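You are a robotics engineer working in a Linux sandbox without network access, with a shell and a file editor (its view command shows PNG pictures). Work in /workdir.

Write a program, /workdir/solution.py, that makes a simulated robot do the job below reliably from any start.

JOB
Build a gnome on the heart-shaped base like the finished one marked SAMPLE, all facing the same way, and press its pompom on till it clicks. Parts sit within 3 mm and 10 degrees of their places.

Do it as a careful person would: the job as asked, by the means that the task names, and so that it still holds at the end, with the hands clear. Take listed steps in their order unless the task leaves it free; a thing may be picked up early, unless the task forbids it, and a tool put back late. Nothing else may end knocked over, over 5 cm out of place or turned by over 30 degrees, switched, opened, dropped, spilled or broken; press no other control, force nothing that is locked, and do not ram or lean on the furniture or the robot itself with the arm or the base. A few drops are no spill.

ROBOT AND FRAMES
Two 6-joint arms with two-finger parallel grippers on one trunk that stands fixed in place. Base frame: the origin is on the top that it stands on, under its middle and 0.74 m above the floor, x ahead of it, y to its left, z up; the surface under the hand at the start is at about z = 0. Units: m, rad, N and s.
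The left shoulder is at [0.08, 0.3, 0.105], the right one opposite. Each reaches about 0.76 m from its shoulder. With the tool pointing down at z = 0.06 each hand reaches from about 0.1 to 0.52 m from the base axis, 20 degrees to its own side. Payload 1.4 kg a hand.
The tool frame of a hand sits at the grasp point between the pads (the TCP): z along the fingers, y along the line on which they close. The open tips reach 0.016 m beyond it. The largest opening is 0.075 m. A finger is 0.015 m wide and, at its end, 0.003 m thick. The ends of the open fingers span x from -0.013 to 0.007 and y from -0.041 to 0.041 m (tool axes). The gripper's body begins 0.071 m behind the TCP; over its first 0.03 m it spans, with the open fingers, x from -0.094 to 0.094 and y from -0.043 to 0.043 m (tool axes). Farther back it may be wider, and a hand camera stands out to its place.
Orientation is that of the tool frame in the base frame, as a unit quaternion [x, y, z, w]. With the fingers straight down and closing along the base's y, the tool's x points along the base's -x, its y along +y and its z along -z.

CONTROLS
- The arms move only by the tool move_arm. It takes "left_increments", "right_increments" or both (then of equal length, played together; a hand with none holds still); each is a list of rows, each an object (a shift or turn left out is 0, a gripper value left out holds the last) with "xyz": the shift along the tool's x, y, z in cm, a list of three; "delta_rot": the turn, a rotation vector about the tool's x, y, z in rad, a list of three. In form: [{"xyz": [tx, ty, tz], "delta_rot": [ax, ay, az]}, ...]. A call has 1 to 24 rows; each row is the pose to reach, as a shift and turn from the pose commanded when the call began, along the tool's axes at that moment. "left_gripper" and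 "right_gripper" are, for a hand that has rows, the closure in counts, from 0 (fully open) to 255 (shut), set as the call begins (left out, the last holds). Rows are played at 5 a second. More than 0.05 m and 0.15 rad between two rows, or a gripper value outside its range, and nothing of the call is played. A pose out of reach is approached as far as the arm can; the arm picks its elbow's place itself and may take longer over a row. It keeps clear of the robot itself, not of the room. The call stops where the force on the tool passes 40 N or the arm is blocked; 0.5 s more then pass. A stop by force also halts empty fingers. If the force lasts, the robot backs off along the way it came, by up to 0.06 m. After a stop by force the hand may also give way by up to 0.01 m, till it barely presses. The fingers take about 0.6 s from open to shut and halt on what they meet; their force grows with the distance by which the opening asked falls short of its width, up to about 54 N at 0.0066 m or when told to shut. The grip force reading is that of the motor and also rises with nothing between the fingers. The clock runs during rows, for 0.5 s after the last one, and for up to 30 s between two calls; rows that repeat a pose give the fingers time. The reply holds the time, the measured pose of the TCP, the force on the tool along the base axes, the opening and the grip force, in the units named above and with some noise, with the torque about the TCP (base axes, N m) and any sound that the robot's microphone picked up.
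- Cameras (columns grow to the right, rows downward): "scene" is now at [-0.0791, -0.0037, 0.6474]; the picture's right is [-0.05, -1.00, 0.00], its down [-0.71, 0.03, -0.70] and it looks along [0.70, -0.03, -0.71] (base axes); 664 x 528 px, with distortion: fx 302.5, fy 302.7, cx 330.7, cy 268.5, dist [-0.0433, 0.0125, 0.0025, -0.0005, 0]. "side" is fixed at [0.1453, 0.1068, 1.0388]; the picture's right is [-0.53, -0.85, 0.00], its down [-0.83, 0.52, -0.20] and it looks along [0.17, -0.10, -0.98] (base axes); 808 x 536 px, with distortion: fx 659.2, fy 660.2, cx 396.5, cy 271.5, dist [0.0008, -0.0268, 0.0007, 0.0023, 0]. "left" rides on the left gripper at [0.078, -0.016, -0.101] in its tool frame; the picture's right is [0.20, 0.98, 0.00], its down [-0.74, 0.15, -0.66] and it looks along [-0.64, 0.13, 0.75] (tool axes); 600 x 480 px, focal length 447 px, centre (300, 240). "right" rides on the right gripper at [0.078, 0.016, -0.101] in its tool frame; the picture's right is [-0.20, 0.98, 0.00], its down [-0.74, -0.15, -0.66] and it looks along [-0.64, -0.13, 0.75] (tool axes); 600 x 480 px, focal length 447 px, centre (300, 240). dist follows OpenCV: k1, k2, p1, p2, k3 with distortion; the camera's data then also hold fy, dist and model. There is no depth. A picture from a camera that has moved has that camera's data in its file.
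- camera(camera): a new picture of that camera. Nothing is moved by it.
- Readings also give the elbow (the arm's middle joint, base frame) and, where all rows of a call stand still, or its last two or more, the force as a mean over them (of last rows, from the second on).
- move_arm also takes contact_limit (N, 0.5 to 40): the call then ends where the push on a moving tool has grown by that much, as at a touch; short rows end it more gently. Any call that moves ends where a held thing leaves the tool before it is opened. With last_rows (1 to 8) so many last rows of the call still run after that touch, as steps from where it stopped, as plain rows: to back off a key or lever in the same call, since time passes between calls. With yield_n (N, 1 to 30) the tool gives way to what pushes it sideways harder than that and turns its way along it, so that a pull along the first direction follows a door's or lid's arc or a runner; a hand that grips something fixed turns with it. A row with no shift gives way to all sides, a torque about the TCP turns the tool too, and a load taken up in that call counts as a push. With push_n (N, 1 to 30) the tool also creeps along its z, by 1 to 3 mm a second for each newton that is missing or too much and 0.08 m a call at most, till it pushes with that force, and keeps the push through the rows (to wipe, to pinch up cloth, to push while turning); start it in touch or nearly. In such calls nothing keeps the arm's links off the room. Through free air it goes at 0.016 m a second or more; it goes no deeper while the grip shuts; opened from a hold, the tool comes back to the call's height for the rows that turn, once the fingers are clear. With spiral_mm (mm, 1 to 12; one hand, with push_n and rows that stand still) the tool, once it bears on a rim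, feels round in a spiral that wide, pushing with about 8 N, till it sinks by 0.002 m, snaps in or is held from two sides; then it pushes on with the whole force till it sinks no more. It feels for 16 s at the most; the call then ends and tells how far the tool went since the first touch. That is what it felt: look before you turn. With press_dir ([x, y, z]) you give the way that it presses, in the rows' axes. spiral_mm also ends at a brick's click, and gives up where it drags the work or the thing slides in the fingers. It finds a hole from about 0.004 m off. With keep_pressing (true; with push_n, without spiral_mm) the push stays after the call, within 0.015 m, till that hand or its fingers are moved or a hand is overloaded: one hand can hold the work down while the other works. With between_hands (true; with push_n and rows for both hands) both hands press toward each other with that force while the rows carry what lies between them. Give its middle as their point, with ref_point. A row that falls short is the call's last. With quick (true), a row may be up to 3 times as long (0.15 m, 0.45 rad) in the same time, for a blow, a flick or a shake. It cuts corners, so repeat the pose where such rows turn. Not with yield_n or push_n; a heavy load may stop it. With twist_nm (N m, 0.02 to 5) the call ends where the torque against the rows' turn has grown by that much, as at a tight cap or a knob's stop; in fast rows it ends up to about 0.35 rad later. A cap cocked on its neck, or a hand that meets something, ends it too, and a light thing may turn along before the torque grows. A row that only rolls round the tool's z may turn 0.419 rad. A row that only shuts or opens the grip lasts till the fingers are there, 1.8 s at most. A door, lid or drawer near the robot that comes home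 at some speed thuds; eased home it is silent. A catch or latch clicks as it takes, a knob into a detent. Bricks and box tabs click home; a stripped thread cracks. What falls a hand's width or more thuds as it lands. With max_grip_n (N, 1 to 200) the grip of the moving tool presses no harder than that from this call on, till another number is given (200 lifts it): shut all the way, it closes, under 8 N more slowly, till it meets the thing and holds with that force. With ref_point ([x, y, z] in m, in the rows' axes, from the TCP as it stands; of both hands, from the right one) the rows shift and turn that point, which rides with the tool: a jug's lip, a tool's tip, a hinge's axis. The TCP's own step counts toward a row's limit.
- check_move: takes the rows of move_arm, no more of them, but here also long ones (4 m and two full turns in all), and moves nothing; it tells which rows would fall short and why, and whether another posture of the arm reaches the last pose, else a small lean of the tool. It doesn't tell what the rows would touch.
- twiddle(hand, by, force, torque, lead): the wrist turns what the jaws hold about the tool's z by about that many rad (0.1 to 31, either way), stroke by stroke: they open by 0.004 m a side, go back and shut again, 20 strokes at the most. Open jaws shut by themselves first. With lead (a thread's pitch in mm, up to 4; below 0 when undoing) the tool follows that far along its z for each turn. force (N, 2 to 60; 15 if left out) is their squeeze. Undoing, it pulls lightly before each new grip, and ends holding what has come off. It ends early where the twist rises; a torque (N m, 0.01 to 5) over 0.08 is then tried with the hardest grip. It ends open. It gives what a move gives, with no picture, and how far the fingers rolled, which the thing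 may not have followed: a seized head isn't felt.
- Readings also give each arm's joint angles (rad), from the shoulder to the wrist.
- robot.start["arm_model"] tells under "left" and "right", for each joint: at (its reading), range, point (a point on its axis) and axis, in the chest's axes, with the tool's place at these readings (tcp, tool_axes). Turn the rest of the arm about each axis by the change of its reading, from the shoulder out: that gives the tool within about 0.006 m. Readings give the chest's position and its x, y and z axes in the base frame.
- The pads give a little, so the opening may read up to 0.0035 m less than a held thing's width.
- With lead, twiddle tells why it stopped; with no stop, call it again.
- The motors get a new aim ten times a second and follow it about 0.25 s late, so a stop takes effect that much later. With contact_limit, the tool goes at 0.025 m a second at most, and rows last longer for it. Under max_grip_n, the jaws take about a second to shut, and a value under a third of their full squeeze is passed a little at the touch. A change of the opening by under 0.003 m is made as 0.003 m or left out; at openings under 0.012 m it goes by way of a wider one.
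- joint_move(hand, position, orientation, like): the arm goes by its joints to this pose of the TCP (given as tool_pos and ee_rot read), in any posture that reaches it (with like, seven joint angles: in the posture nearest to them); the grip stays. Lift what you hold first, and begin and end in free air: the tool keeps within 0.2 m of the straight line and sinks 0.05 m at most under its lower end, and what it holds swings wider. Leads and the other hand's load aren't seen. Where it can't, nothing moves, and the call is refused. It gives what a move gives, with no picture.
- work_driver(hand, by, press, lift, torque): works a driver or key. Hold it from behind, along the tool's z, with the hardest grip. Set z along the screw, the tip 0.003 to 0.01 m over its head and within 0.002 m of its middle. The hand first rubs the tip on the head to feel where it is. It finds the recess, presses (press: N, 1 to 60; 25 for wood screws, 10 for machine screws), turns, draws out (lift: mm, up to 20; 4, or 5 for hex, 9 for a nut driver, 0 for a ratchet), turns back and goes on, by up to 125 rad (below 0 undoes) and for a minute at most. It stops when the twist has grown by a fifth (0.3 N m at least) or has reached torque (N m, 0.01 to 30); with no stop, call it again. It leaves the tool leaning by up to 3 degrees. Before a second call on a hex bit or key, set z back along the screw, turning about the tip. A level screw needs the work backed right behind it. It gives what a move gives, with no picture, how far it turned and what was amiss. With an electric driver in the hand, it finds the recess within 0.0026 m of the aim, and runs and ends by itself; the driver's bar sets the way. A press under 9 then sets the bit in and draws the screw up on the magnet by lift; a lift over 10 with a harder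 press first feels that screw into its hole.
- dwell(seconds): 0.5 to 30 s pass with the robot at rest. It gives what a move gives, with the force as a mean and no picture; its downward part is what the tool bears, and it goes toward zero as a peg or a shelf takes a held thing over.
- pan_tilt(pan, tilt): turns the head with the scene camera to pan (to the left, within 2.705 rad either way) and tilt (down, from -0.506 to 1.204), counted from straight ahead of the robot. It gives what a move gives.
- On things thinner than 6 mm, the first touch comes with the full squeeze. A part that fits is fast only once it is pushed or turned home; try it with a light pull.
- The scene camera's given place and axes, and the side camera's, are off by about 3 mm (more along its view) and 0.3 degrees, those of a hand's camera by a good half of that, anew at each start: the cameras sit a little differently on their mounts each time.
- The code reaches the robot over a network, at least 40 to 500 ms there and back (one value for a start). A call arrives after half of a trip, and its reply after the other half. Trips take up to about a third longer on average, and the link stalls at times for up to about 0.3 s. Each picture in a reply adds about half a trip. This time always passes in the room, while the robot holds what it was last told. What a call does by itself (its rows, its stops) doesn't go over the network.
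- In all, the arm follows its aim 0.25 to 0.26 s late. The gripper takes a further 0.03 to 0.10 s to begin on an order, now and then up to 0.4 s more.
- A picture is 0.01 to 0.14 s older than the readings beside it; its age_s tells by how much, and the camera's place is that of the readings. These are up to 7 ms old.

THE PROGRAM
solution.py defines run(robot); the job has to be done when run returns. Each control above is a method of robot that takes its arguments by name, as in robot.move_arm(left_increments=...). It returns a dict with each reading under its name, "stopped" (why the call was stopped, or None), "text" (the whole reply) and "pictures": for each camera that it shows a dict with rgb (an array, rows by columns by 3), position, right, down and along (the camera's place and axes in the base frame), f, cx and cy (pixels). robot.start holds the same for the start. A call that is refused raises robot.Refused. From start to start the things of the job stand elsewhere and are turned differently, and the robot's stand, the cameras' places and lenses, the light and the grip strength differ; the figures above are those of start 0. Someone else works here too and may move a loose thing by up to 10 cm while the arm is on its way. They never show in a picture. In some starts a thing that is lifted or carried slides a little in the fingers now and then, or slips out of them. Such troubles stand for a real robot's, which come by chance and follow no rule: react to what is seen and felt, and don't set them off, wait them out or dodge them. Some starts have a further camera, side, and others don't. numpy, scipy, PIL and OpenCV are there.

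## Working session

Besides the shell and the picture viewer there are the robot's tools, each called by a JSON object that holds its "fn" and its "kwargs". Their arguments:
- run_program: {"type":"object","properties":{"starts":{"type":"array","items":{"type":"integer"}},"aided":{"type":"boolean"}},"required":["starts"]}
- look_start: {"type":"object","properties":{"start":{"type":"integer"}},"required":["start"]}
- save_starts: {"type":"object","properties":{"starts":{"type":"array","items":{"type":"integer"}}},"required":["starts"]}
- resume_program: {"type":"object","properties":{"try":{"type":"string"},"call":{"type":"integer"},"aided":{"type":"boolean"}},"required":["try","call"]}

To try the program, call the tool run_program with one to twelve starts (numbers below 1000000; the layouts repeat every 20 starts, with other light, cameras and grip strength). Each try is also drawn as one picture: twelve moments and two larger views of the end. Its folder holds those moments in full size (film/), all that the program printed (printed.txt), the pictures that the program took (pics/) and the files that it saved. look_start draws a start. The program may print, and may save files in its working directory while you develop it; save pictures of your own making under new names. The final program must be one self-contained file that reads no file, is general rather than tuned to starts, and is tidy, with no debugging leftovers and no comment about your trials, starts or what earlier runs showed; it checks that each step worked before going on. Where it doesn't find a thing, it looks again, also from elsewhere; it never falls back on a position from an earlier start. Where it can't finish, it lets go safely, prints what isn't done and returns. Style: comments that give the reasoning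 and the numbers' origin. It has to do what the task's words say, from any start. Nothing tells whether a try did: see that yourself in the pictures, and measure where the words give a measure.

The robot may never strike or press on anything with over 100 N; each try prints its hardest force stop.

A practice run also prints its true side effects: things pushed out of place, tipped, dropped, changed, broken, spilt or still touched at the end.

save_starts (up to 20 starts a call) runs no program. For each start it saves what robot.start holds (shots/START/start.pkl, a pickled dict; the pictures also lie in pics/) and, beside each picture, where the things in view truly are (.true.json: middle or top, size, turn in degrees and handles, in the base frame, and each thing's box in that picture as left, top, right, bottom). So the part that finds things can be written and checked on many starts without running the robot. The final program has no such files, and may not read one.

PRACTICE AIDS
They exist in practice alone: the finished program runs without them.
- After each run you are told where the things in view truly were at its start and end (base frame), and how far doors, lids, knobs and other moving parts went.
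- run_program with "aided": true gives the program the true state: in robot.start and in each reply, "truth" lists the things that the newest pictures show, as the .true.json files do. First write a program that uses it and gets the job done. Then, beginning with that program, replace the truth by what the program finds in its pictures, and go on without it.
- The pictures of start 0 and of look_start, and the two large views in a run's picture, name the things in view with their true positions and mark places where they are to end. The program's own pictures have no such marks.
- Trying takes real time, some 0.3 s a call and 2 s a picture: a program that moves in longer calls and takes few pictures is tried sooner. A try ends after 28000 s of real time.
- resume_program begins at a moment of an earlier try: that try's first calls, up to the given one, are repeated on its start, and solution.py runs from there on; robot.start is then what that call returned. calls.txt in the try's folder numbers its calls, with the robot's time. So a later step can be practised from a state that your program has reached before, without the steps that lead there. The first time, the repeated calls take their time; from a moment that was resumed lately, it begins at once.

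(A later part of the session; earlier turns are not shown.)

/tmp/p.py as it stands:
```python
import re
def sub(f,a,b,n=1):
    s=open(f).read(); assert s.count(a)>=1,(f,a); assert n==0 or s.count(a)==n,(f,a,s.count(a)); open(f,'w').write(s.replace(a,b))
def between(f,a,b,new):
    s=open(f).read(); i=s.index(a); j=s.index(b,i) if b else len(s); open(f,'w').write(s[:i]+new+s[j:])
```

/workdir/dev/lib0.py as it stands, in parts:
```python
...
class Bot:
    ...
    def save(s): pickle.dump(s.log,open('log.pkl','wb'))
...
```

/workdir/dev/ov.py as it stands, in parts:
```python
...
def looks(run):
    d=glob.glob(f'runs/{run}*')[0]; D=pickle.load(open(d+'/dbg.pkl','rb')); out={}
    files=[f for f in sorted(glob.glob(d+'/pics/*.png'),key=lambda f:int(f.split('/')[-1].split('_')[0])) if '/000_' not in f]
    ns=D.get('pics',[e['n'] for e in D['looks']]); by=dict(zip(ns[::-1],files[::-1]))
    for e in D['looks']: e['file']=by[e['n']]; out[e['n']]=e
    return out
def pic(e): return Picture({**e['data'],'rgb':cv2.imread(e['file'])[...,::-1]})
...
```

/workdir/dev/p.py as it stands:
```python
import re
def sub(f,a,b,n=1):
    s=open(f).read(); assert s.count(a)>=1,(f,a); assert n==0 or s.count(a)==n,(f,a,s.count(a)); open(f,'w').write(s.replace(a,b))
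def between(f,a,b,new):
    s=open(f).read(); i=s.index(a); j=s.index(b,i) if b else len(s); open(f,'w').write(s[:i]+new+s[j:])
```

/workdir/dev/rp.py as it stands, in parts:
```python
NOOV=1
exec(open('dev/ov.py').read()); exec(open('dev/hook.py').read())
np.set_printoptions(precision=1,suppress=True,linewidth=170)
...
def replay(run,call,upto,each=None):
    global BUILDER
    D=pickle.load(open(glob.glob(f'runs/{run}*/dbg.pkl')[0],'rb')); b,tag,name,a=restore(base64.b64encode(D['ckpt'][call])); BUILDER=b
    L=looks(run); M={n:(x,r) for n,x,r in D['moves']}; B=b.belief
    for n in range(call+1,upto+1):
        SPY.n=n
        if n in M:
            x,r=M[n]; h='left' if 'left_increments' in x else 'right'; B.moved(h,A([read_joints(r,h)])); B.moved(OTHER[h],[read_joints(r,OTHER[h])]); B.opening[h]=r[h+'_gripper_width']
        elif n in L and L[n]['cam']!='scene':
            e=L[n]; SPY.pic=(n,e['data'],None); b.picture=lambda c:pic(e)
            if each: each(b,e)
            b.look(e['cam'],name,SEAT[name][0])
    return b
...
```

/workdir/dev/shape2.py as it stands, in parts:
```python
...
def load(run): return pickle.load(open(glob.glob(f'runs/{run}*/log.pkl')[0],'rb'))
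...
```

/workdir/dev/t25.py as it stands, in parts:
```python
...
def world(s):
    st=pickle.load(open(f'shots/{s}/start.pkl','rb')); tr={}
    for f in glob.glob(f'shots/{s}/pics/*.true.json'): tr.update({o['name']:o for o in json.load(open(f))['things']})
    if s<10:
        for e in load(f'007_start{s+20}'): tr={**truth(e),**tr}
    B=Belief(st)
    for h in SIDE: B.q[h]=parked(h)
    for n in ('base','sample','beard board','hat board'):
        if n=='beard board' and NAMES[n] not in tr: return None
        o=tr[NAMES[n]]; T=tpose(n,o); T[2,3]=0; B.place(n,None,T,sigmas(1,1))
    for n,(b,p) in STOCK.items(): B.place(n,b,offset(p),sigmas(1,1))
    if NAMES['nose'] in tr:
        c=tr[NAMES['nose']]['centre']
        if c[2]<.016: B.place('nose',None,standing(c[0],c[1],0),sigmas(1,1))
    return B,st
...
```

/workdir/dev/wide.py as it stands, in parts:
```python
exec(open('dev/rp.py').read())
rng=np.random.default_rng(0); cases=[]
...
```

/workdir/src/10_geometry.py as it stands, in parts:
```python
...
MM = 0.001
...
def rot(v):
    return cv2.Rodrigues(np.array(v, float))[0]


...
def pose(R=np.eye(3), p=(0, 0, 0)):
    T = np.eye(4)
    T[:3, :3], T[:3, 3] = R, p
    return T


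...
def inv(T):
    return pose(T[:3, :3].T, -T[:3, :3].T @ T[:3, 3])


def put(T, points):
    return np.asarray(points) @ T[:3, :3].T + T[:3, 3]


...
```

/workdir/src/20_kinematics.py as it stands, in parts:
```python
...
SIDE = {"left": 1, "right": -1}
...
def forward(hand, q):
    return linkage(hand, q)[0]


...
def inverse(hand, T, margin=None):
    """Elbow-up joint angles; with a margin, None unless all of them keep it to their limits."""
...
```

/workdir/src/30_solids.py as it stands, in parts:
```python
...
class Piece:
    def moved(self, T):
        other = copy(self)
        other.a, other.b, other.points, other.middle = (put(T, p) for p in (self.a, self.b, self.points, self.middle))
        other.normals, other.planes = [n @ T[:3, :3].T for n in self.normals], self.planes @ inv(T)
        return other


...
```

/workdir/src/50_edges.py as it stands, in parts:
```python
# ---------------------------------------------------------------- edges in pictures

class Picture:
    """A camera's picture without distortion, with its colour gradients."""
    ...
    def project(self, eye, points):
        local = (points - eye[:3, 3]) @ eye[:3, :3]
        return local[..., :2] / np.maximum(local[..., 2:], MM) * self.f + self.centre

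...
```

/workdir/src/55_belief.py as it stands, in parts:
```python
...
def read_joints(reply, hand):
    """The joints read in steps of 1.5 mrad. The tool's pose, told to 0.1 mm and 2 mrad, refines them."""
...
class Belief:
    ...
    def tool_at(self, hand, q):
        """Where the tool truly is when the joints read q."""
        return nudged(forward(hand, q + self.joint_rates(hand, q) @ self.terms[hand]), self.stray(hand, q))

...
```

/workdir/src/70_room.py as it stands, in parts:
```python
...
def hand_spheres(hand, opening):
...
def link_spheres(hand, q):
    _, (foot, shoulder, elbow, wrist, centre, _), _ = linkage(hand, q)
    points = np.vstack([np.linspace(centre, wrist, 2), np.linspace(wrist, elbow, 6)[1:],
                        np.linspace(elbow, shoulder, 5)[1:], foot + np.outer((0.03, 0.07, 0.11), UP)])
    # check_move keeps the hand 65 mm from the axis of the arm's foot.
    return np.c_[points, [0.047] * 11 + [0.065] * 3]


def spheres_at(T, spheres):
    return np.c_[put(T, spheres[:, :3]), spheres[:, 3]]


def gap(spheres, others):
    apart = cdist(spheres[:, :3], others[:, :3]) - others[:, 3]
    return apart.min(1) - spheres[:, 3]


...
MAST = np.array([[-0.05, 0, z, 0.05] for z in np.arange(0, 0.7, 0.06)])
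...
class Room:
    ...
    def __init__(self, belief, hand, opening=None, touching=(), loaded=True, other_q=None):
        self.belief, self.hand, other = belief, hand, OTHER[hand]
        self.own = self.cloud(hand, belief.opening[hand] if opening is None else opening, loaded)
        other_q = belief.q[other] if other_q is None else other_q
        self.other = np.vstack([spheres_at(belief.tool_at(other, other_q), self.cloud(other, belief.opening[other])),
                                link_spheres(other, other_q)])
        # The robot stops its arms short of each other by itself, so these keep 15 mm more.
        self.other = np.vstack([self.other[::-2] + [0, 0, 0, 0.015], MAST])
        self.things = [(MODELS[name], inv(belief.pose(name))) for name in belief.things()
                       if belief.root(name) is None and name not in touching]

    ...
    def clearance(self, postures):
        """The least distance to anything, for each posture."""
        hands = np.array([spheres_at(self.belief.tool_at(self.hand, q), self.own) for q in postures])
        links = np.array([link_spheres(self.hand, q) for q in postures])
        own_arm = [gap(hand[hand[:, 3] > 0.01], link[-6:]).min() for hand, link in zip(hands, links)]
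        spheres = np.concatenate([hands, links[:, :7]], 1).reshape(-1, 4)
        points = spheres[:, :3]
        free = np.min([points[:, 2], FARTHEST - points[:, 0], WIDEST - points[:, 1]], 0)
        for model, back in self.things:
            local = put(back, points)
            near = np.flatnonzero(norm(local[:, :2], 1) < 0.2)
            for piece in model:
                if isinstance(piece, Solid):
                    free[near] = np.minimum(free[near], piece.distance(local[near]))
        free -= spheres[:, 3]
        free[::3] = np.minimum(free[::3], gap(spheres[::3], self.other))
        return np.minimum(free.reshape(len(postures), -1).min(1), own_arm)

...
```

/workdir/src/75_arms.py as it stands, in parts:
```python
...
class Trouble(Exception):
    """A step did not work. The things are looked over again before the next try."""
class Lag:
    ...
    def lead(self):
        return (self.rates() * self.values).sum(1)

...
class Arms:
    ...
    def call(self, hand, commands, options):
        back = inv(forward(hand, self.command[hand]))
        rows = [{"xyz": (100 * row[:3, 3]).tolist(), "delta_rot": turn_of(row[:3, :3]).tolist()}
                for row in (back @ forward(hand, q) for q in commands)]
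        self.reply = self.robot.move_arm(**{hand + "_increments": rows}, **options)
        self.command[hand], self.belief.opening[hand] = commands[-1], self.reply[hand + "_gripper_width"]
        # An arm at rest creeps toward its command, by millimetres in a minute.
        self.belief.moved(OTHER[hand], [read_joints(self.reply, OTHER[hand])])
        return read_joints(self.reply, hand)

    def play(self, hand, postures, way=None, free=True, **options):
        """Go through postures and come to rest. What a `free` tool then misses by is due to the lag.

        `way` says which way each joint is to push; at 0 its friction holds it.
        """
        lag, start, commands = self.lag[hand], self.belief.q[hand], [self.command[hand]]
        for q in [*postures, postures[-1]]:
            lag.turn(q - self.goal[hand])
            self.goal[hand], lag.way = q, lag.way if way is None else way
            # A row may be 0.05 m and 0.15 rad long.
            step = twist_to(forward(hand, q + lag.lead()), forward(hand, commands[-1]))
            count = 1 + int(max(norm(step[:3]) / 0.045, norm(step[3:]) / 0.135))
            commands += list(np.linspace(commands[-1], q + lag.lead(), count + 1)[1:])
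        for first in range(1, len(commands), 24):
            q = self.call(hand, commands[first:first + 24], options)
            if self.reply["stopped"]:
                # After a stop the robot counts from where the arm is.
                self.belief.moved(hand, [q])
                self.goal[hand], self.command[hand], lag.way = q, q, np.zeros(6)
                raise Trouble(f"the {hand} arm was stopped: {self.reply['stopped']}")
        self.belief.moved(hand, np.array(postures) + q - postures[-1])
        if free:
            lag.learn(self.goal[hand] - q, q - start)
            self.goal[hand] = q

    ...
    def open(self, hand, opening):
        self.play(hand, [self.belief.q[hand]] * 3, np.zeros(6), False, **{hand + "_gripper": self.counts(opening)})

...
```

View /workdir/v/a.png

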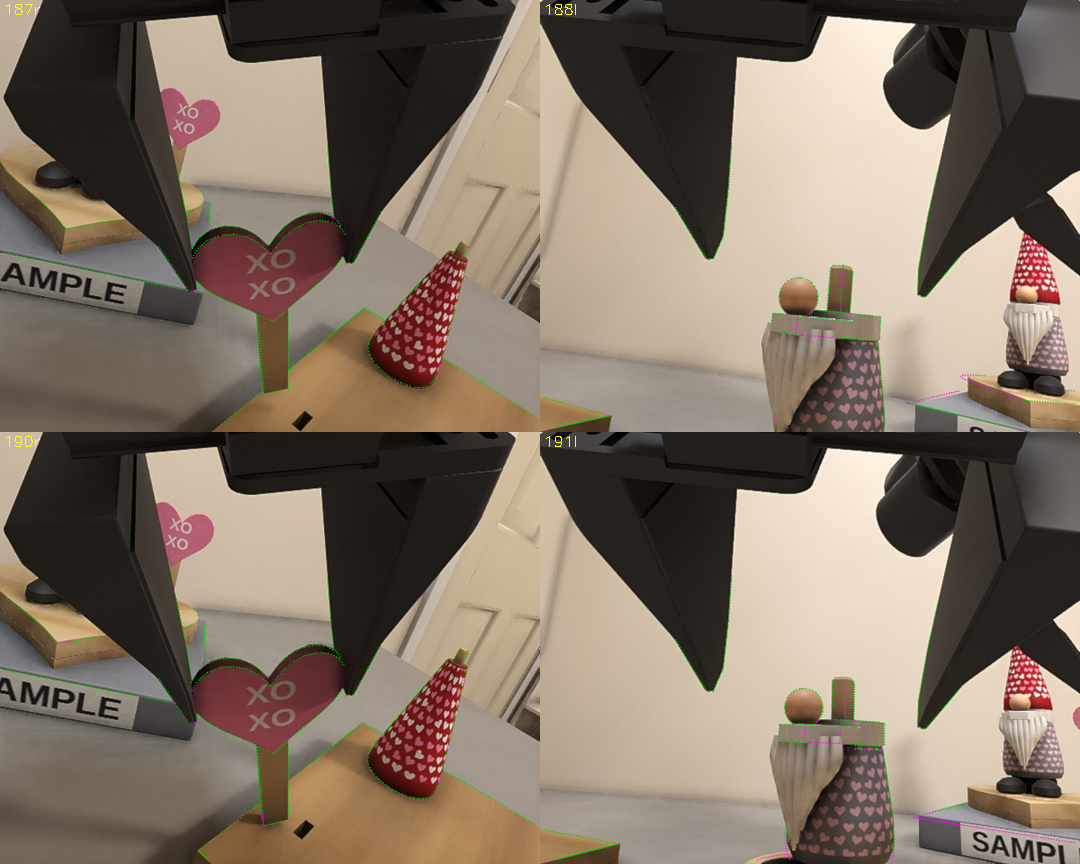

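```bash
cd /workdir; cat src/20_kinematics.py; cat runs/027_start14/printed.txt | tail -20; python -c "
from PIL import Image
im=Image.open('runs/027_start14/film/08_297s.png'); print(im.size)"
```

```text
# ---------------------------------------------------------------- arm kinematics
# Lengths and ranges are those of the robot's arm_model, read with the upper
# arm upright and the tool pointing down. Its third joint is a dummy and left out.

SIDE = {"left": 1, "right": -1}
OTHER = {"left": "right", "right": "left"}
JOINT_MIN = np.array([-2.583, -1.535, 0.035, -1.535, 0.035, -2.059])
JOINT_MAX = np.array([3.019, 2.059, 3.054, 1.535, 3.106, 2.059])
SHOULDER = np.array([0.02, 0, 0.105])
UPPER_ARM = 0.264
FOREARM = np.array([0.245, 0, 0.06])
WRIST_DROP = 0.074
WRIST_TO_TCP = np.array([0.044, 0, 0.1663])
TOOL_DOWN = np.diag([-1.0, 1, -1])


def arm_foot(hand):
    return np.array([0.06, 0.3 * SIDE[hand], 0])


def attitude(azimuth, pitch):
    """Tool axes with the jaws closing level, the fingers leaning out of the vertical by `pitch`."""
    return rot_z(azimuth) @ rot_y(-pitch) @ TOOL_DOWN


def linkage(hand, q):
    """Tool pose, and a point on and the direction of each joint's axis."""
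    s = SIDE[hand]
    plane = rot_z(-s * q[0])
    fore = q[1] + q[2] - np.pi / 2
    link = plane @ rot_y(fore + q[3] - np.pi / 2)
    shoulder = arm_foot(hand) + plane @ SHOULDER
    elbow = shoulder + plane @ rot_y(q[1])[:, 2] * UPPER_ARM
    wrist = elbow + plane @ rot_y(fore) @ FOREARM
    centre = wrist - link[:, 2] * WRIST_DROP
    flange = link @ rot_x(s * (q[4] - np.pi / 2))
    R = flange @ rot_z(s * q[5]) @ TOOL_DOWN
    points = np.array([arm_foot(hand), shoulder, elbow, wrist, centre, centre])
    axes = np.array([-s * UP, plane[:, 1], plane[:, 1], plane[:, 1], s * link[:, 0], s * flange[:, 2]])
    return pose(R, centre + R @ WRIST_TO_TCP), points, axes


def forward(hand, q):
    return linkage(hand, q)[0]


def jacobian(hand, q):
    T, points, axes = linkage(hand, q)
    return np.vstack([np.cross(axes, T[:3, 3] - points).T, axes.T])


def inverse(hand, T, margin=None):
    """Elbow-up joint angles; with a margin, None unless all of them keep it to their limits."""
    s = SIDE[hand]
    centre = T[:3, 3] - T[:3, :3] @ WRIST_TO_TCP - arm_foot(hand)
    azimuth = np.arctan2(centre[1], centre[0])
    M = rot_z(-azimuth) @ T[:3, :3] @ TOOL_DOWN
    pitch = np.arctan2(M[0, 2], M[2, 2])
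    side, roll = -np.arcsin(np.clip(M[1, 2], -1, 1)), np.arctan2(M[1, 0], M[1, 1])
    x = np.hypot(centre[0], centre[1]) - SHOULDER[0] + WRIST_DROP * np.sin(pitch)
    z = centre[2] - SHOULDER[2] + WRIST_DROP * np.cos(pitch)
    reach, length = np.hypot(x, z), norm(FOREARM)
    # A nearly stretched elbow turns much for a small step of the tool.
    if margin is not None and not 0.12 < reach < UPPER_ARM + length - 0.003 - 0.1 * margin:
        return None
    cosine = (UPPER_ARM ** 2 + reach ** 2 - length ** 2) / (2 * UPPER_ARM * reach)
    upper = np.arctan2(x, z) - np.arccos(np.clip(cosine, -1, 1))
    fore = (np.arctan2(x - UPPER_ARM * np.sin(upper), z - UPPER_ARM * np.cos(upper))
            - np.arctan2(FOREARM[0], FOREARM[2]))
    q = np.array([-s * azimuth, upper, fore - upper + np.pi / 2, pitch - fore + np.pi / 2,
                  s * side + np.pi / 2, s * roll])
    if margin is not None and (np.any(q < JOINT_MIN + margin) or np.any(q > JOINT_MAX - margin)):
        return None
    return q


def weight_levers(hand, q):
    """Lever of the weight that hangs beyond each joint; the links bend in proportion to it."""
    T, points, axes = linkage(hand, q)
    masses = np.array([points[2], points[3], points[4] + 0.06 * T[:3, 2]])
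    levers = np.zeros(6)
    for joint, first in ((1, 0), (2, 1), (3, 2), (4, 2)):
        levers[joint] = -axes[joint] @ np.cross(masses[first:].mean(0) - points[joint], UP)
    return levers


399  528 TROUBLE the stake doesn't go in
401  534 TROUBLE the left arm has no clear way
402  538 TROUBLE the left arm has no clear way
403  544 TROUBLE the left arm has no clear way
(640, 400)
```

View /workdir/runs/027_start14/film/08_297s.png

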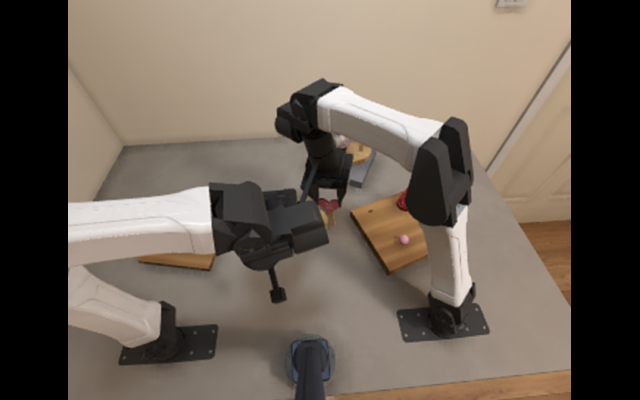

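```bash
cd /workdir; cat > dev/c1.py <<'E'
exec(open('dev/rp.py').read())
run='027_start14'
D=pickle.load(open(glob.glob(f'runs/{run}*/dbg.pkl')[0],'rb')); M={n:(x,r) for n,x,r in D['moves']}
b=replay(run,183,184); B=b.belief
def closest(ql,qr):
    out={}
    for h,q in(('left',ql),('right',qr)):
        out[h]=np.vstack([spheres_at(B.tool_at(h,q),hand_spheres(h,round(B.opening[h],3))),link_spheres(h,q)])
    L,R=out['left'],out['right']; d=cdist(L[:,:3],R[:,:3])-L[:,3:]-R[:,3]
    i,j=np.unravel_index(d.argmin(),d.shape)
    return '%.0f'%(d.min()*1000),put(inv(B.tool_at('left',ql)),L[i,:3])*1000,L[i,3]*1000,put(inv(B.tool_at('right',qr)),R[j,:3])*1000,R[j,3]*1000
q0=B.q['right']
for n in(185,186,189):
    r=M[n][1]; print(n,closest(read_joints(r,'left'),read_joints(r,'right')),closest(read_joints(r,'left'),q0))
print('goal',closest(M[186][1]['goal'],q0))
T=forward('left',b.arms.command['left'])
for n in(185,186):
    for row in M[n][0]['left_increments']:
        P=T@pose(rot(row['delta_rot']),A(row['xyz'])/100); q=inverse('left',P); print(n,P[:3,3]*1000,np.round(q,2).tolist(),closest(q,q0))
    T=P
E
python dev/c1.py; python - <<'E'
from PIL import Image
im=Image.open('/workdir/runs/027_start14/film/08_297s.png').crop((190,60,430,320)).resize((960,1040),Image.LANCZOS); im=im.point(lambda v:int(255*(v/255)**.55)); im.save('/workdir/v/a.png')
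E
```

```text
185 ('5', array([-55.6, -47.3, -48.0]), np.float64(2.32), array([  80.0,   16.0, -106.0]), np.float64(23.0)) ('5', array([-42.7, -37.9, -26.0]), np.float64(1.44), array([  80.0,   16.0, -106.0]), np.float64(23.0))
186 ('-5', array([-71.1, -47.2, -48.0]), np.float64(2.32), array([  80.0,   16.0, -106.0]), np.float64(23.0)) ('-17', array([-85.0,  13.5, -73.0]), np.float64(16.0), array([  80.0,   16.0, -106.0]), np.float64(23.0))
189 ('-3', array([-55.6, -47.3, -48.0]), np.float64(2.32), array([  80.0,   16.0, -106.0]), np.float64(23.0)) ('-16', array([-85.0,  13.5, -73.0]), np.float64(16.0), array([  80.0,   16.0, -106.0]), np.float64(23.0))
goal ('9', array([-85.0,  54.0, -73.0]), np.float64(16.0), array([  80.0,   16.0, -106.0]), np.float64(23.0))
185 [223.8 426.5 213.8] [-0.67, -0.42, 1.81, 1.31, 1.56, -0.01] ('262', array([ 207.1,   -7.9, -104.8]), np.float64(47.0), array([  80.0,   16.0, -106.0]), np.float64(23.0))
185 [197.4 406.0 224.0] [-0.67, -0.52, 1.81, 1.4, 1.55, -0.01] ('263', array([193.1,  -7.2, -83.0]), np.float64(47.0), array([  80.0,   16.0, -106.0]), np.float64(23.0))
185 [184.0 395.6 227.8] [-0.67, -0.57, 1.81, 1.44, 1.55, -0.01] ('264', array([185.3,  -6.7, -72.5]), np.float64(47.0), array([  80.0,   16.0, -106.0]), np.float64(23.0))
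185 [186.4 396.2 226.9] [-0.65, -0.56, 1.81, 1.44, 1.57, 0.0] ('265', array([183.0,  -3.8,  44.2]), np.float64(65.0), array([  80.0,   16.0, -106.0]), np.float64(23.0))
185 [193.0 396.7 224.9] [-0.62, -0.54, 1.81, 1.42, 1.58, 0.02] ('265', array([187.2,  -2.1,  41.1]), np.float64(65.0), array([  80.0,   16.0, -106.0]), np.float64(23.0))
185 [198.7 393.2 223.3] [-0.57, -0.53, 1.82, 1.42, 1.6, 0.05] ('264', array([ 10.0, -54.0, -73.0]), np.float64(16.0), array([  80.0,   16.0, -106.0]), np.float64(23.0))
185 [206.4 387.9 221.0] [-0.51, -0.52, 1.82, 1.41, 1.63, 0.1] ('257', array([ 10.0, -54.0, -73.0]), np.float64(16.0), array([  80.0,   16.0, -106.0]), np.float64(23.0))
185 [216.0 380.4 218.2] [-0.42, -0.5, 1.82, 1.4, 1.67, 0.15] ('248', array([ 10.0, -54.0, -73.0]), np.float64(16.0), array([  80.0,   16.0, -106.0]), np.float64(23.0))
185 [227.0 370.2 214.9] [-0.32, -0.48, 1.83, 1.38, 1.71, 0.22] ('236', array([ 10.0, -54.0, -73.0]), np.float64(16.0), array([  80.0,   16.0, -106.0]), np.float64(23.0))
185 [239.0 356.9 211.0] [-0.21, -0.46, 1.83, 1.37, 1.76, 0.29] ('221', array([ 10.0, -54.0, -73.0]), np.float64(16.0), array([  80.0,   16.0, -106.0]), np.float64(23.0))
185 [251.2 340.2 206.8] [-0.08, -0.43, 1.84, 1.35, 1.81, 0.37] ('203', array([ 10.0, -54.0, -73.0]), np.float64(16.0), array([  80.0,   16.0, -106.0]), np.float64(23.0))
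185 [262.7 319.9 202.3] [0.05, -0.4, 1.84, 1.33, 1.87, 0.46] ('181', array([ 10.0, -54.0, -73.0]), np.float64(16.0), array([  80.0,   16.0, -106.0]), np.float64(23.0))
185 [272.5 296.1 197.6] [0.19, -0.37, 1.85, 1.31, 1.93, 0.55] ('157', array([ 10.0, -54.0, -73.0]), np.float64(16.0), array([  80.0,   16.0, -106.0]), np.float64(23.0))
185 [279.8 269.2 192.8] [0.34, -0.34, 1.86, 1.29, 1.99, 0.65] ('130', array([ 10.0, -54.0, -73.0]), np.float64(16.0), array([  80.0,   16.0, -106.0]), np.float64(23.0))
185 [283.6 240.0 188.0] [0.48, -0.31, 1.86, 1.27, 2.05, 0.74] ('102', array([ 10.0, -54.0, -73.0]), np.float64(16.0), array([  80.0,   16.0, -106.0]), np.float64(23.0))
185 [283.6 209.5 183.5] [0.63, -0.28, 1.87, 1.25, 2.11, 0.84] ('73', array([ 10.0, -54.0, -73.0]), np.float64(16.0), array([  80.0,   16.0, -106.0]), np.float64(23.0))
185 [279.4 178.8 179.3] [0.77, -0.25, 1.87, 1.23, 2.17, 0.93] ('45', array([ 10.0, -54.0, -73.0]), np.float64(16.0), array([  80.0,   16.0, -106.0]), np.float64(23.0))
185 [271.5 149.1 175.5] [0.9, -0.23, 1.88, 1.21, 2.23, 1.02] ('19', array([-17.1, -54.0, -73.0]), np.float64(16.0), array([  80.0,   16.0, -106.0]), np.float64(23.0))
185 [260.4 121.5 172.2] [1.03, -0.2, 1.89, 1.2, 2.28, 1.1] ('-3', array([-30.7, -54.0, -73.0]), np.float64(16.0), array([  80.0,   16.0, -106.0]), np.float64(23.0))
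185 [247.1  97.0 169.4] [1.14, -0.18, 1.89, 1.18, 2.33, 1.18] ('-11', array([-44.3, -54.0, -73.0]), np.float64(16.0), array([  80.0,   16.0, -106.0]), np.float64(23.0))
185 [232.9  76.1 167.2] [1.24, -0.16, 1.9, 1.17, 2.38, 1.24] ('-12', array([-52.2, -42.0, -36.0]), np.float64(1.8399999999999999), array([  80.0,   16.0, -106.0]), np.float64(23.0))
185 [219.0  59.1 165.4] [1.33, -0.14, 1.9, 1.16, 2.41, 1.3] ('2', array([-52.2, -42.0, -36.0]), np.float64(1.8399999999999999), array([  80.0,   16.0, -106.0]), np.float64(23.0))
185 [206.8  46.2 164.2] [1.39, -0.12, 1.9, 1.15, 2.44, 1.34] ('16', array([-52.2, -27.0, -36.0]), np.float64(1.8399999999999999), array([  80.0,   16.0, -106.0]), np.float64(23.0))
185 [197.2  37.2 163.3] [1.44, -0.11, 1.9, 1.14, 2.46, 1.37] ('28', array([-71.1, -27.0, -48.0]), np.float64(2.32), array([  80.0,   16.0, -106.0]), np.float64(23.0))
186 [191.1  31.9 162.8] [1.47, -0.11, 1.91, 1.14, 2.47, 1.39] ('35', array([-71.1, -27.0, -48.0]), np.float64(2.32), array([  80.0,   16.0, -106.0]), np.float64(23.0))
186 [189.0  30.1 162.6] [1.48, -0.11, 1.91, 1.13, 2.48, 1.4] ('38', array([-71.1, -27.0, -48.0]), np.float64(2.32), array([  80.0,   16.0, -106.0]), np.float64(23.0))
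186 [193.3  23.4 155.1] [1.46, -0.08, 1.91, 1.09, 2.47, 1.38] ('34', array([-85.0,   0.0, -73.0]), np.float64(16.0), array([  80.0,   16.0, -106.0]), np.float64(23.0))
186 [200.6   3.4 135.7] [1.44, -0.0, 1.91, 0.99, 2.46, 1.35] ('19', array([-85.0,  13.5, -73.0]), np.float64(16.0), array([  80.0,   16.0, -106.0]), np.float64(23.0))
186 [211.4 -18.5 110.6] [1.42, 0.09, 1.92, 0.86, 2.45, 1.31] ('6', array([-85.0,  40.5, -73.0]), np.float64(16.0), array([  80.0,   16.0, -106.0]), np.float64(23.0))
186 [220.8 -34.1  89.1] [1.4, 0.17, 1.92, 0.76, 2.45, 1.28] ('7', array([-85.0,  54.0, -73.0]), np.float64(16.0), array([  80.0,   16.0, -106.0]), np.float64(23.0))
186 [224.5 -39.6  80.6] [1.39, 0.2, 1.92, 0.72, 2.44, 1.26] ('12', array([-85.0,  54.0, -73.0]), np.float64(16.0), array([  80.0,   16.0, -106.0]), np.float64(23.0))
186 [224.5 -39.6  80.6] [1.39, 0.2, 1.92, 0.72, 2.44, 1.26] ('12', array([-85.0,  54.0, -73.0]), np.float64(16.0), array([  80.0,   16.0, -106.0]), np.float64(23.0))
```

View /workdir/v/a.png

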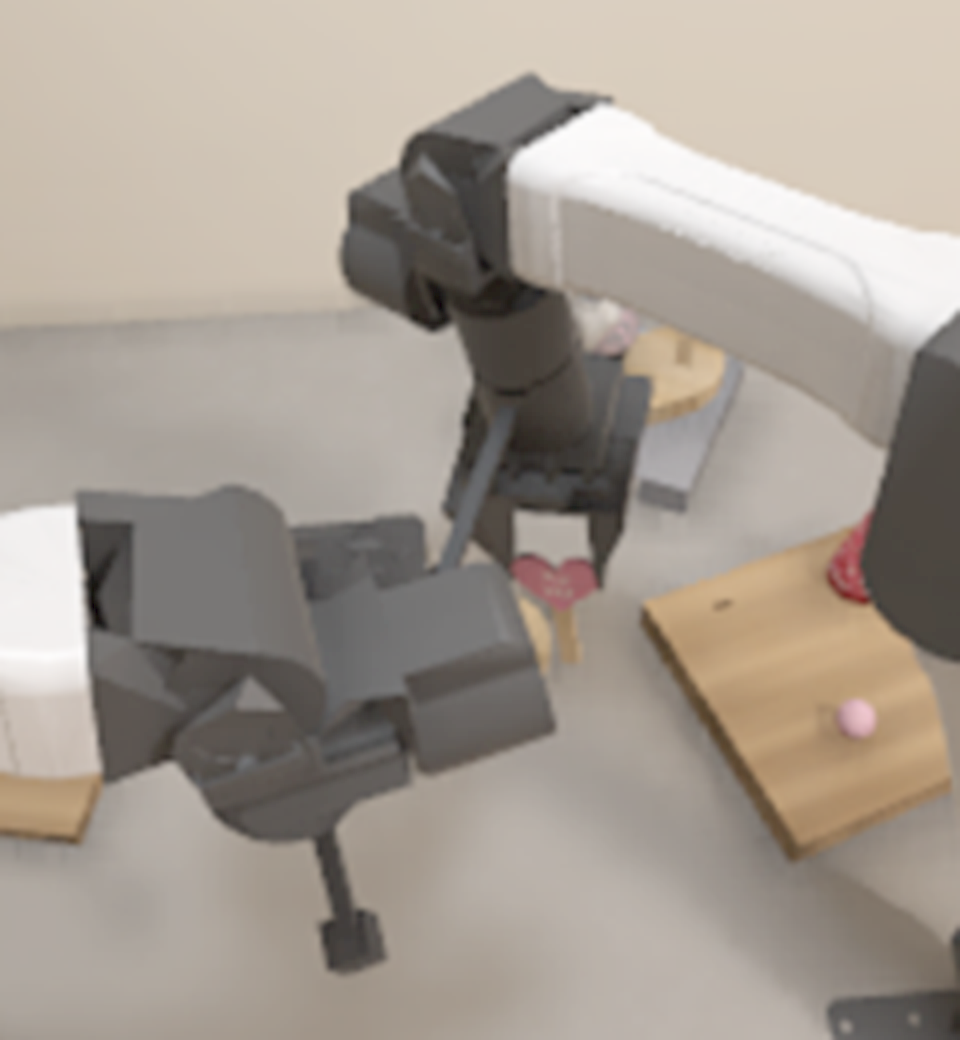

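```bash
cd /workdir
python - <<'E'
exec(open('dev/p.py').read())
f='src/70_room.py'
sub(f,"self.other = np.vstack([self.other[::-2] + [0, 0, 0, 0.015], MAST])","self.other = np.vstack([self.other + [0, 0, 0, 0.012], MAST])")
sub(f,"so these keep 15 mm more","so these keep 12 mm more")
sub(f,"""        free[::3] = np.minimum(free[::3], gap(spheres[::3], self.other))
""","""        near = np.flatnonzero(gap(spheres, self.outposts) < 0.13)
        free[near] = np.minimum(free[near], gap(spheres[near], self.other))
""")
sub(f,"""        self.things = [""","""        self.outposts = self.other[self.other[:, 3] > 0.03]
        self.things = [""")
f='src/75_arms.py'
sub(f,"""        self.belief.moved(hand, np.array(postures) + q - postures[-1])
""","""            # Lag alone leaves a joint some 0.02 rad short, and twice that while it still follows.
            if free and abs(q - commands[first:first + 24][-1]).max() > 0.08:
                self.belief.moved(hand, [self.call(hand, commands[first - 1:first + 24][-2::-1], {})])
                self.goal[hand] = self.command[hand] - lag.lead()
                raise Trouble(f"the {hand} arm met something")
        self.belief.moved(hand, np.array(postures) + q - postures[-1])
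""")
E
python - <<'E'
import pickle,glob,numpy as np
exec(open('/workdir/dev/rp.py').read()) if False else None
import os; os.chdir('/workdir')
exec(open('dev/rp.py').read())
# distribution of reading-vs-command misses at call ends
w=[]
for d in sorted(glob.glob('runs/02[67]*/dbg.pkl')):
    if 'start14' in d: continue
    D=pickle.load(open(d,'rb')); cmd={h:forward(h,read_joints(D['start'],h)) for h in SIDE}
    for n,x,r in D['moves']:
        h='left' if 'left_increments' in x else 'right'; row=x[h+'_increments'][-1]; cmd[h]=cmd[h]@pose(rot(row['delta_rot']),A(row['xyz'])/100)
        e=read_joints(r,h)-inverse(h,cmd[h]); w.append((abs(e).max(),abs(e).argmax(),d[5:16],n,'goal' in r,r.get('way') is None))
w.sort(reverse=True)
for x in w[:14]: print('%.3f'%x[0],*x[1:])
print(np.percentile([x[0]*1000 for x in w],[50,90,99]))
E
```

```text
0.143 4 026_start4/ 13 True True
0.129 4 026_start4/ 406 True True
0.119 4 026_start4/ 257 True True
0.115 4 026_start4/ 332 True True
0.112 4 026_start4/ 3 True True
0.099 4 026_start4/ 97 True True
0.088 1 026_start6/ 353 True False
0.086 3 027_start11 296 True False
0.075 1 026_start6/ 352 True False
0.070 3 026_start7/ 324 True False
0.066 3 027_start11 295 True False
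0.061 1 026_start6/ 351 True False
0.058 3 027_start9/ 321 True False
0.057 1 027_start12 297 True False
[11.7 19.5 42.8]
```

```bash
cd /workdir; for n in 3 13 97 257; do awk -v n=$n '$1==n' runs/026_start4/log.txt | cut -c1-150; done; python - <<'E'
exec(open('dev/rp.py').read())
np.set_printoptions(precision=3)
D=pickle.load(open('runs/026_start4/dbg.pkl','rb')); cmd={h:forward(h,read_joints(D['start'],h)) for h in SIDE}
for n,x,r in D['moves']:
    h='left' if 'left_increments' in x else 'right'; row=x[h+'_increments'][-1]; T0=cmd[h]; cmd[h]=cmd[h]@pose(rot(row['delta_rot']),A(row['xyz'])/100)
    e=read_joints(r,h)-inverse(h,cmd[h])
    if abs(e).max()>.04 and r.get('way') is None: print(n,h,len(x[h+'_increments']),e,inverse(h,cmd[h]),inverse(h,T0),r[h+'_ft_torque'],r[h+'_wrist_force'])
E
sed -n 2,4p runs/026_start4/calls.txt; cat runs/026_start4/printed.txt | head
```

```text
  3    7   move l 13 at [249 415 208] err [  9.0 -24.1  -2.1] F [7.3, -10.2, 2.5] w 74.1 
 13   44   move l 20 at [250 416 200] err [ 12.0 -25.5  -7.7] F [7.0, -13.2, -3.0] w 73.8 
 97  204   move l 23 at [246 417 211] err [ 11.4 -21.7   3.4] F [7.2, -10.4, 3.2] w 73.8 
257  440   move l 34 at [248 416 213] err [ 13.9 -22.3   6.0] F [9.4, -10.2, 3.2] w 73.8 
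3 left 14 [ 0.044  0.006 -0.001  0.024 -0.112 -0.035] [-0.668 -0.364  1.797  1.255  1.571 -0.017] [0.009 0.457 1.238 1.467 1.560 0.013] [0.82, 0.48, -0.59] [7.3, -10.2, 2.5]
13 left 21 [ 0.056  0.000  0.025  0.014 -0.143 -0.054] [-0.679 -0.330  1.771  1.270  1.583 -0.006] [ 0.383 -0.370  2.357  0.661  1.446 -0.237] [1.04, 0.58, -0.81] [7.0, -13.2, -3.0]
97 left 24 [ 0.054 -0.004 -0.015 -0.008 -0.099 -0.044] [-0.678 -0.369  1.807  1.268  1.556 -0.022] [ 0.978 -0.008  1.432  1.187  1.629  0.128] [1.06, 0.45, -0.53] [7.2, -10.4, 3.2]
257 left 11 [ 0.052  0.003 -0.020 -0.006 -0.119 -0.054] [-0.680 -0.369  1.798  1.271  1.558 -0.018] [-0.338 -0.156  1.608  1.256  1.692  0.195] [1.12, 0.5, -0.67] [9.4, -10.2, 3.2]
332 left 20 [ 0.054  0.006 -0.015  0.014 -0.115 -0.049] [-0.673 -0.367  1.804  1.251  1.570 -0.001] [-0.214  0.153  1.379  1.297  1.206 -0.581] [0.92, 0.48, -0.71] [8.1, -9.5, 2.1]
406 left 7 [ 0.057 -0.006 -0.015 -0.013 -0.129 -0.064] [-0.681 -0.366  1.798  1.259  1.574 -0.002] [-0.555 -0.331  1.762  1.245  1.536 -0.049] [1.37, 0.58, -0.71] [7.7, -12.3, 2.4]
2 3.0 s move_arm
3 6.6 s move_arm
4 10.3 s move_arm
399  660 !!  snap
```

```bash
cd /workdir; python - <<'E'
from PIL import Image
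import glob
fs=sorted(glob.glob('runs/026_start4/film/*.png')); print(fs[-1])
p=sorted(glob.glob('runs/026_start4/pics/*scene.png')); print(p[:3]); print(glob.glob('runs/026_start4/pics/000*'))
a=Image.open(p[0]); b=Image.open(p[1]); im=Image.new('RGB',(a.width+b.width,a.height)); im.paste(a,(0,0)); im.paste(b,(a.width,0)); im.save('v/a.png')
E
```

```text
runs/026_start4/film/11_679s.png
['runs/026_start4/pics/000_scene.png', 'runs/026_start4/pics/008_scene.png']
['runs/026_start4/pics/000_scene.png', 'runs/026_start4/pics/000_left.json', 'runs/026_start4/pics/000_left.png', 'runs/026_start4/pics/000_scene.json', 'runs/026_start4/pics/000_right.png', 'runs/026_start4/pics/000_side.json', 'runs/026_start4/pics/000_right.json', 'runs/026_start4/pics/000_side.png']
```

View /workdir/v/a.png

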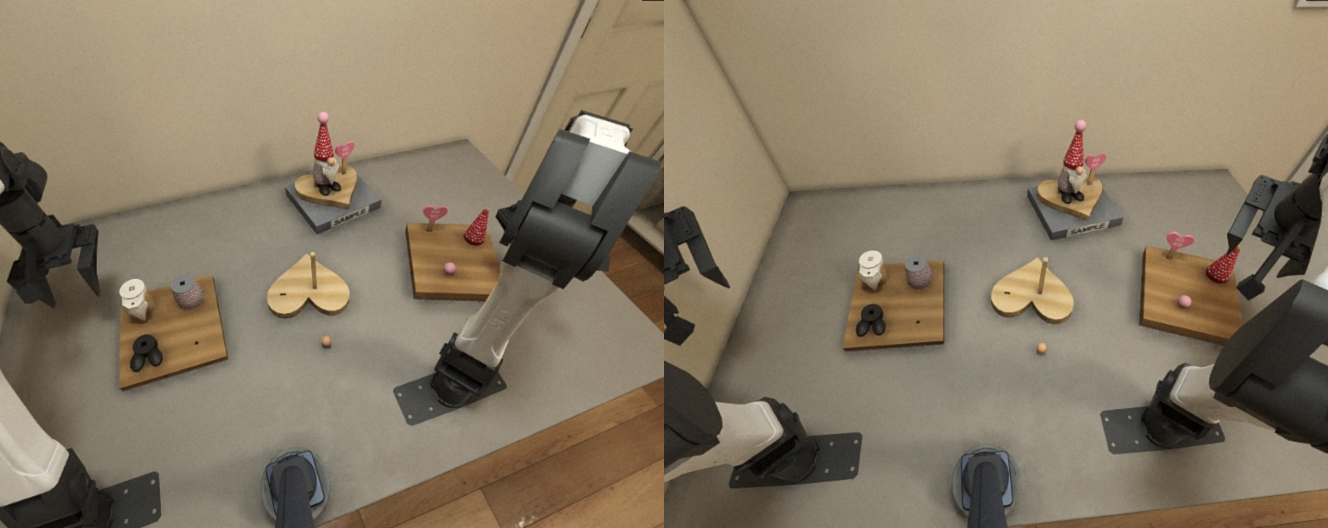

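```bash
cd /workdir; cat > dev/walls.py <<'E'
exec(open('dev/rp.py').read())
ims=[]
for s in range(20):
    S=pickle.load(open(f'shots/{s}/start.pkl','rb')); d=S['pictures']['scene']; rgb=d['rgb']
    for r in glob.glob(f'runs/02[4-9]_start{s}')+glob.glob(f'runs/007_start{s+20}'):
        try:
            e=[e for e in looks(r[5:]+'/').values() if e['cam']=='scene'][0]; d=e['data']; rgb=cv2.imread(e['file'])[...,::-1]
        except Exception as x: pass
    v=Picture({**d,'rgb':rgb}); k=4
    X,Y=np.meshgrid(np.arange(850,-50,-k),np.arange(800,-100,-k),indexing='ij'); uv=v.project(v.told,np.c_[X.ravel(),Y.ravel(),0*X.ravel()]*MM).reshape(*X.shape,2).astype(np.float32)
    im=cv2.remap(np.ascontiguousarray(rgb[...,::-1]),uv[...,0],uv[...,1],cv2.INTER_LINEAR); im=(255*(im/im.max())**.8).astype(np.uint8)
    for y in(600,500): im[::4,(800-y)//k]=(0,0,255)
    for x in(680,600): im[(850-x)//k,::4]=(0,0,255)
    cv2.putText(im,str(s),(3,14),0,.5,(0,255,255),1); ims.append(im)
cv2.imwrite('v/a.png',np.vstack([np.hstack(ims[i:i+5]) for i in range(0,20,5)]))
E
python dev/walls.py
```

```text
(no output)
```

View /workdir/v/a.png

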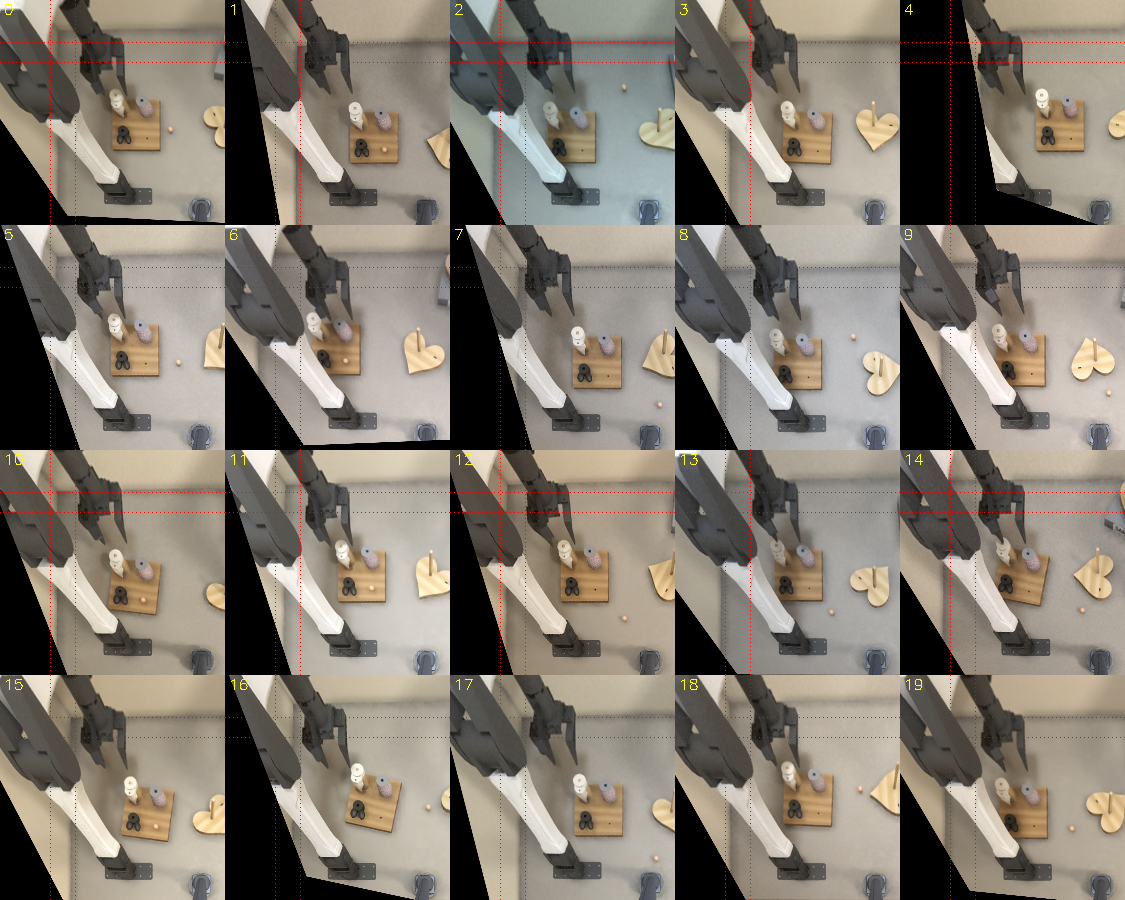

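```bash
cd /workdir; ls runs/007_start20/pics | head -20; python - <<'E'
exec(open('dev/p.py').read())
sub('dev/ov.py',"d=glob.glob(f'runs/{run}*')[0]","d=sorted(glob.glob(f'runs/{run}*'))[0]")
E
cat > dev/walls.py <<'E'
exec(open('dev/rp.py').read())
ims=[]
for s in range(20):
    rs=glob.glob(f'runs/02[67]_start{s}')+glob.glob(f'runs/02[1-4]_start{s}')+glob.glob(f'runs/01[4-9]_start{s}')
    for r in rs:
        es=[e for e in looks(r[5:]).values() if e['cam']=='scene']
        if es: break
    else: continue
    e=es[0]; v=pic(e); rgb=cv2.imread(e['file']); k=2
    X,Y=np.meshgrid(np.arange(780,250,-k),np.arange(700,380,-k),indexing='ij'); uv=v.project(e['eye'],np.c_[X.ravel(),Y.ravel(),0*X.ravel()]*MM).reshape(*X.shape,2).astype(np.float32)
    im=cv2.remap(rgb,uv[...,0],uv[...,1],cv2.INTER_LINEAR); im=(255*(im/np.percentile(im,99)).clip(0,1)).astype(np.uint8)
    for y in(600,550,500): im[::8,(700-y)//k]=(0,0,255)
    for x in(700,650): im[(780-x)//k,::8]=(0,0,255)
    cv2.putText(im,str(s),(3,14),0,.5,(0,255,255),1); ims.append(im)
ims+=[0*ims[0]]*(-len(ims)%6)
cv2.imwrite('v/a.png',np.vstack([np.hstack(ims[i:i+6]) for i in range(0,len(ims),6)]))
E
python dev/walls.py
```

```text
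000_left.json
000_left.png
000_right.json
000_right.png
000_scene.json
000_scene.png
000_side.json
000_side.png
007_scene.json
007_scene.png
009_left.json
009_left.png
011_right.json
011_right.png
```

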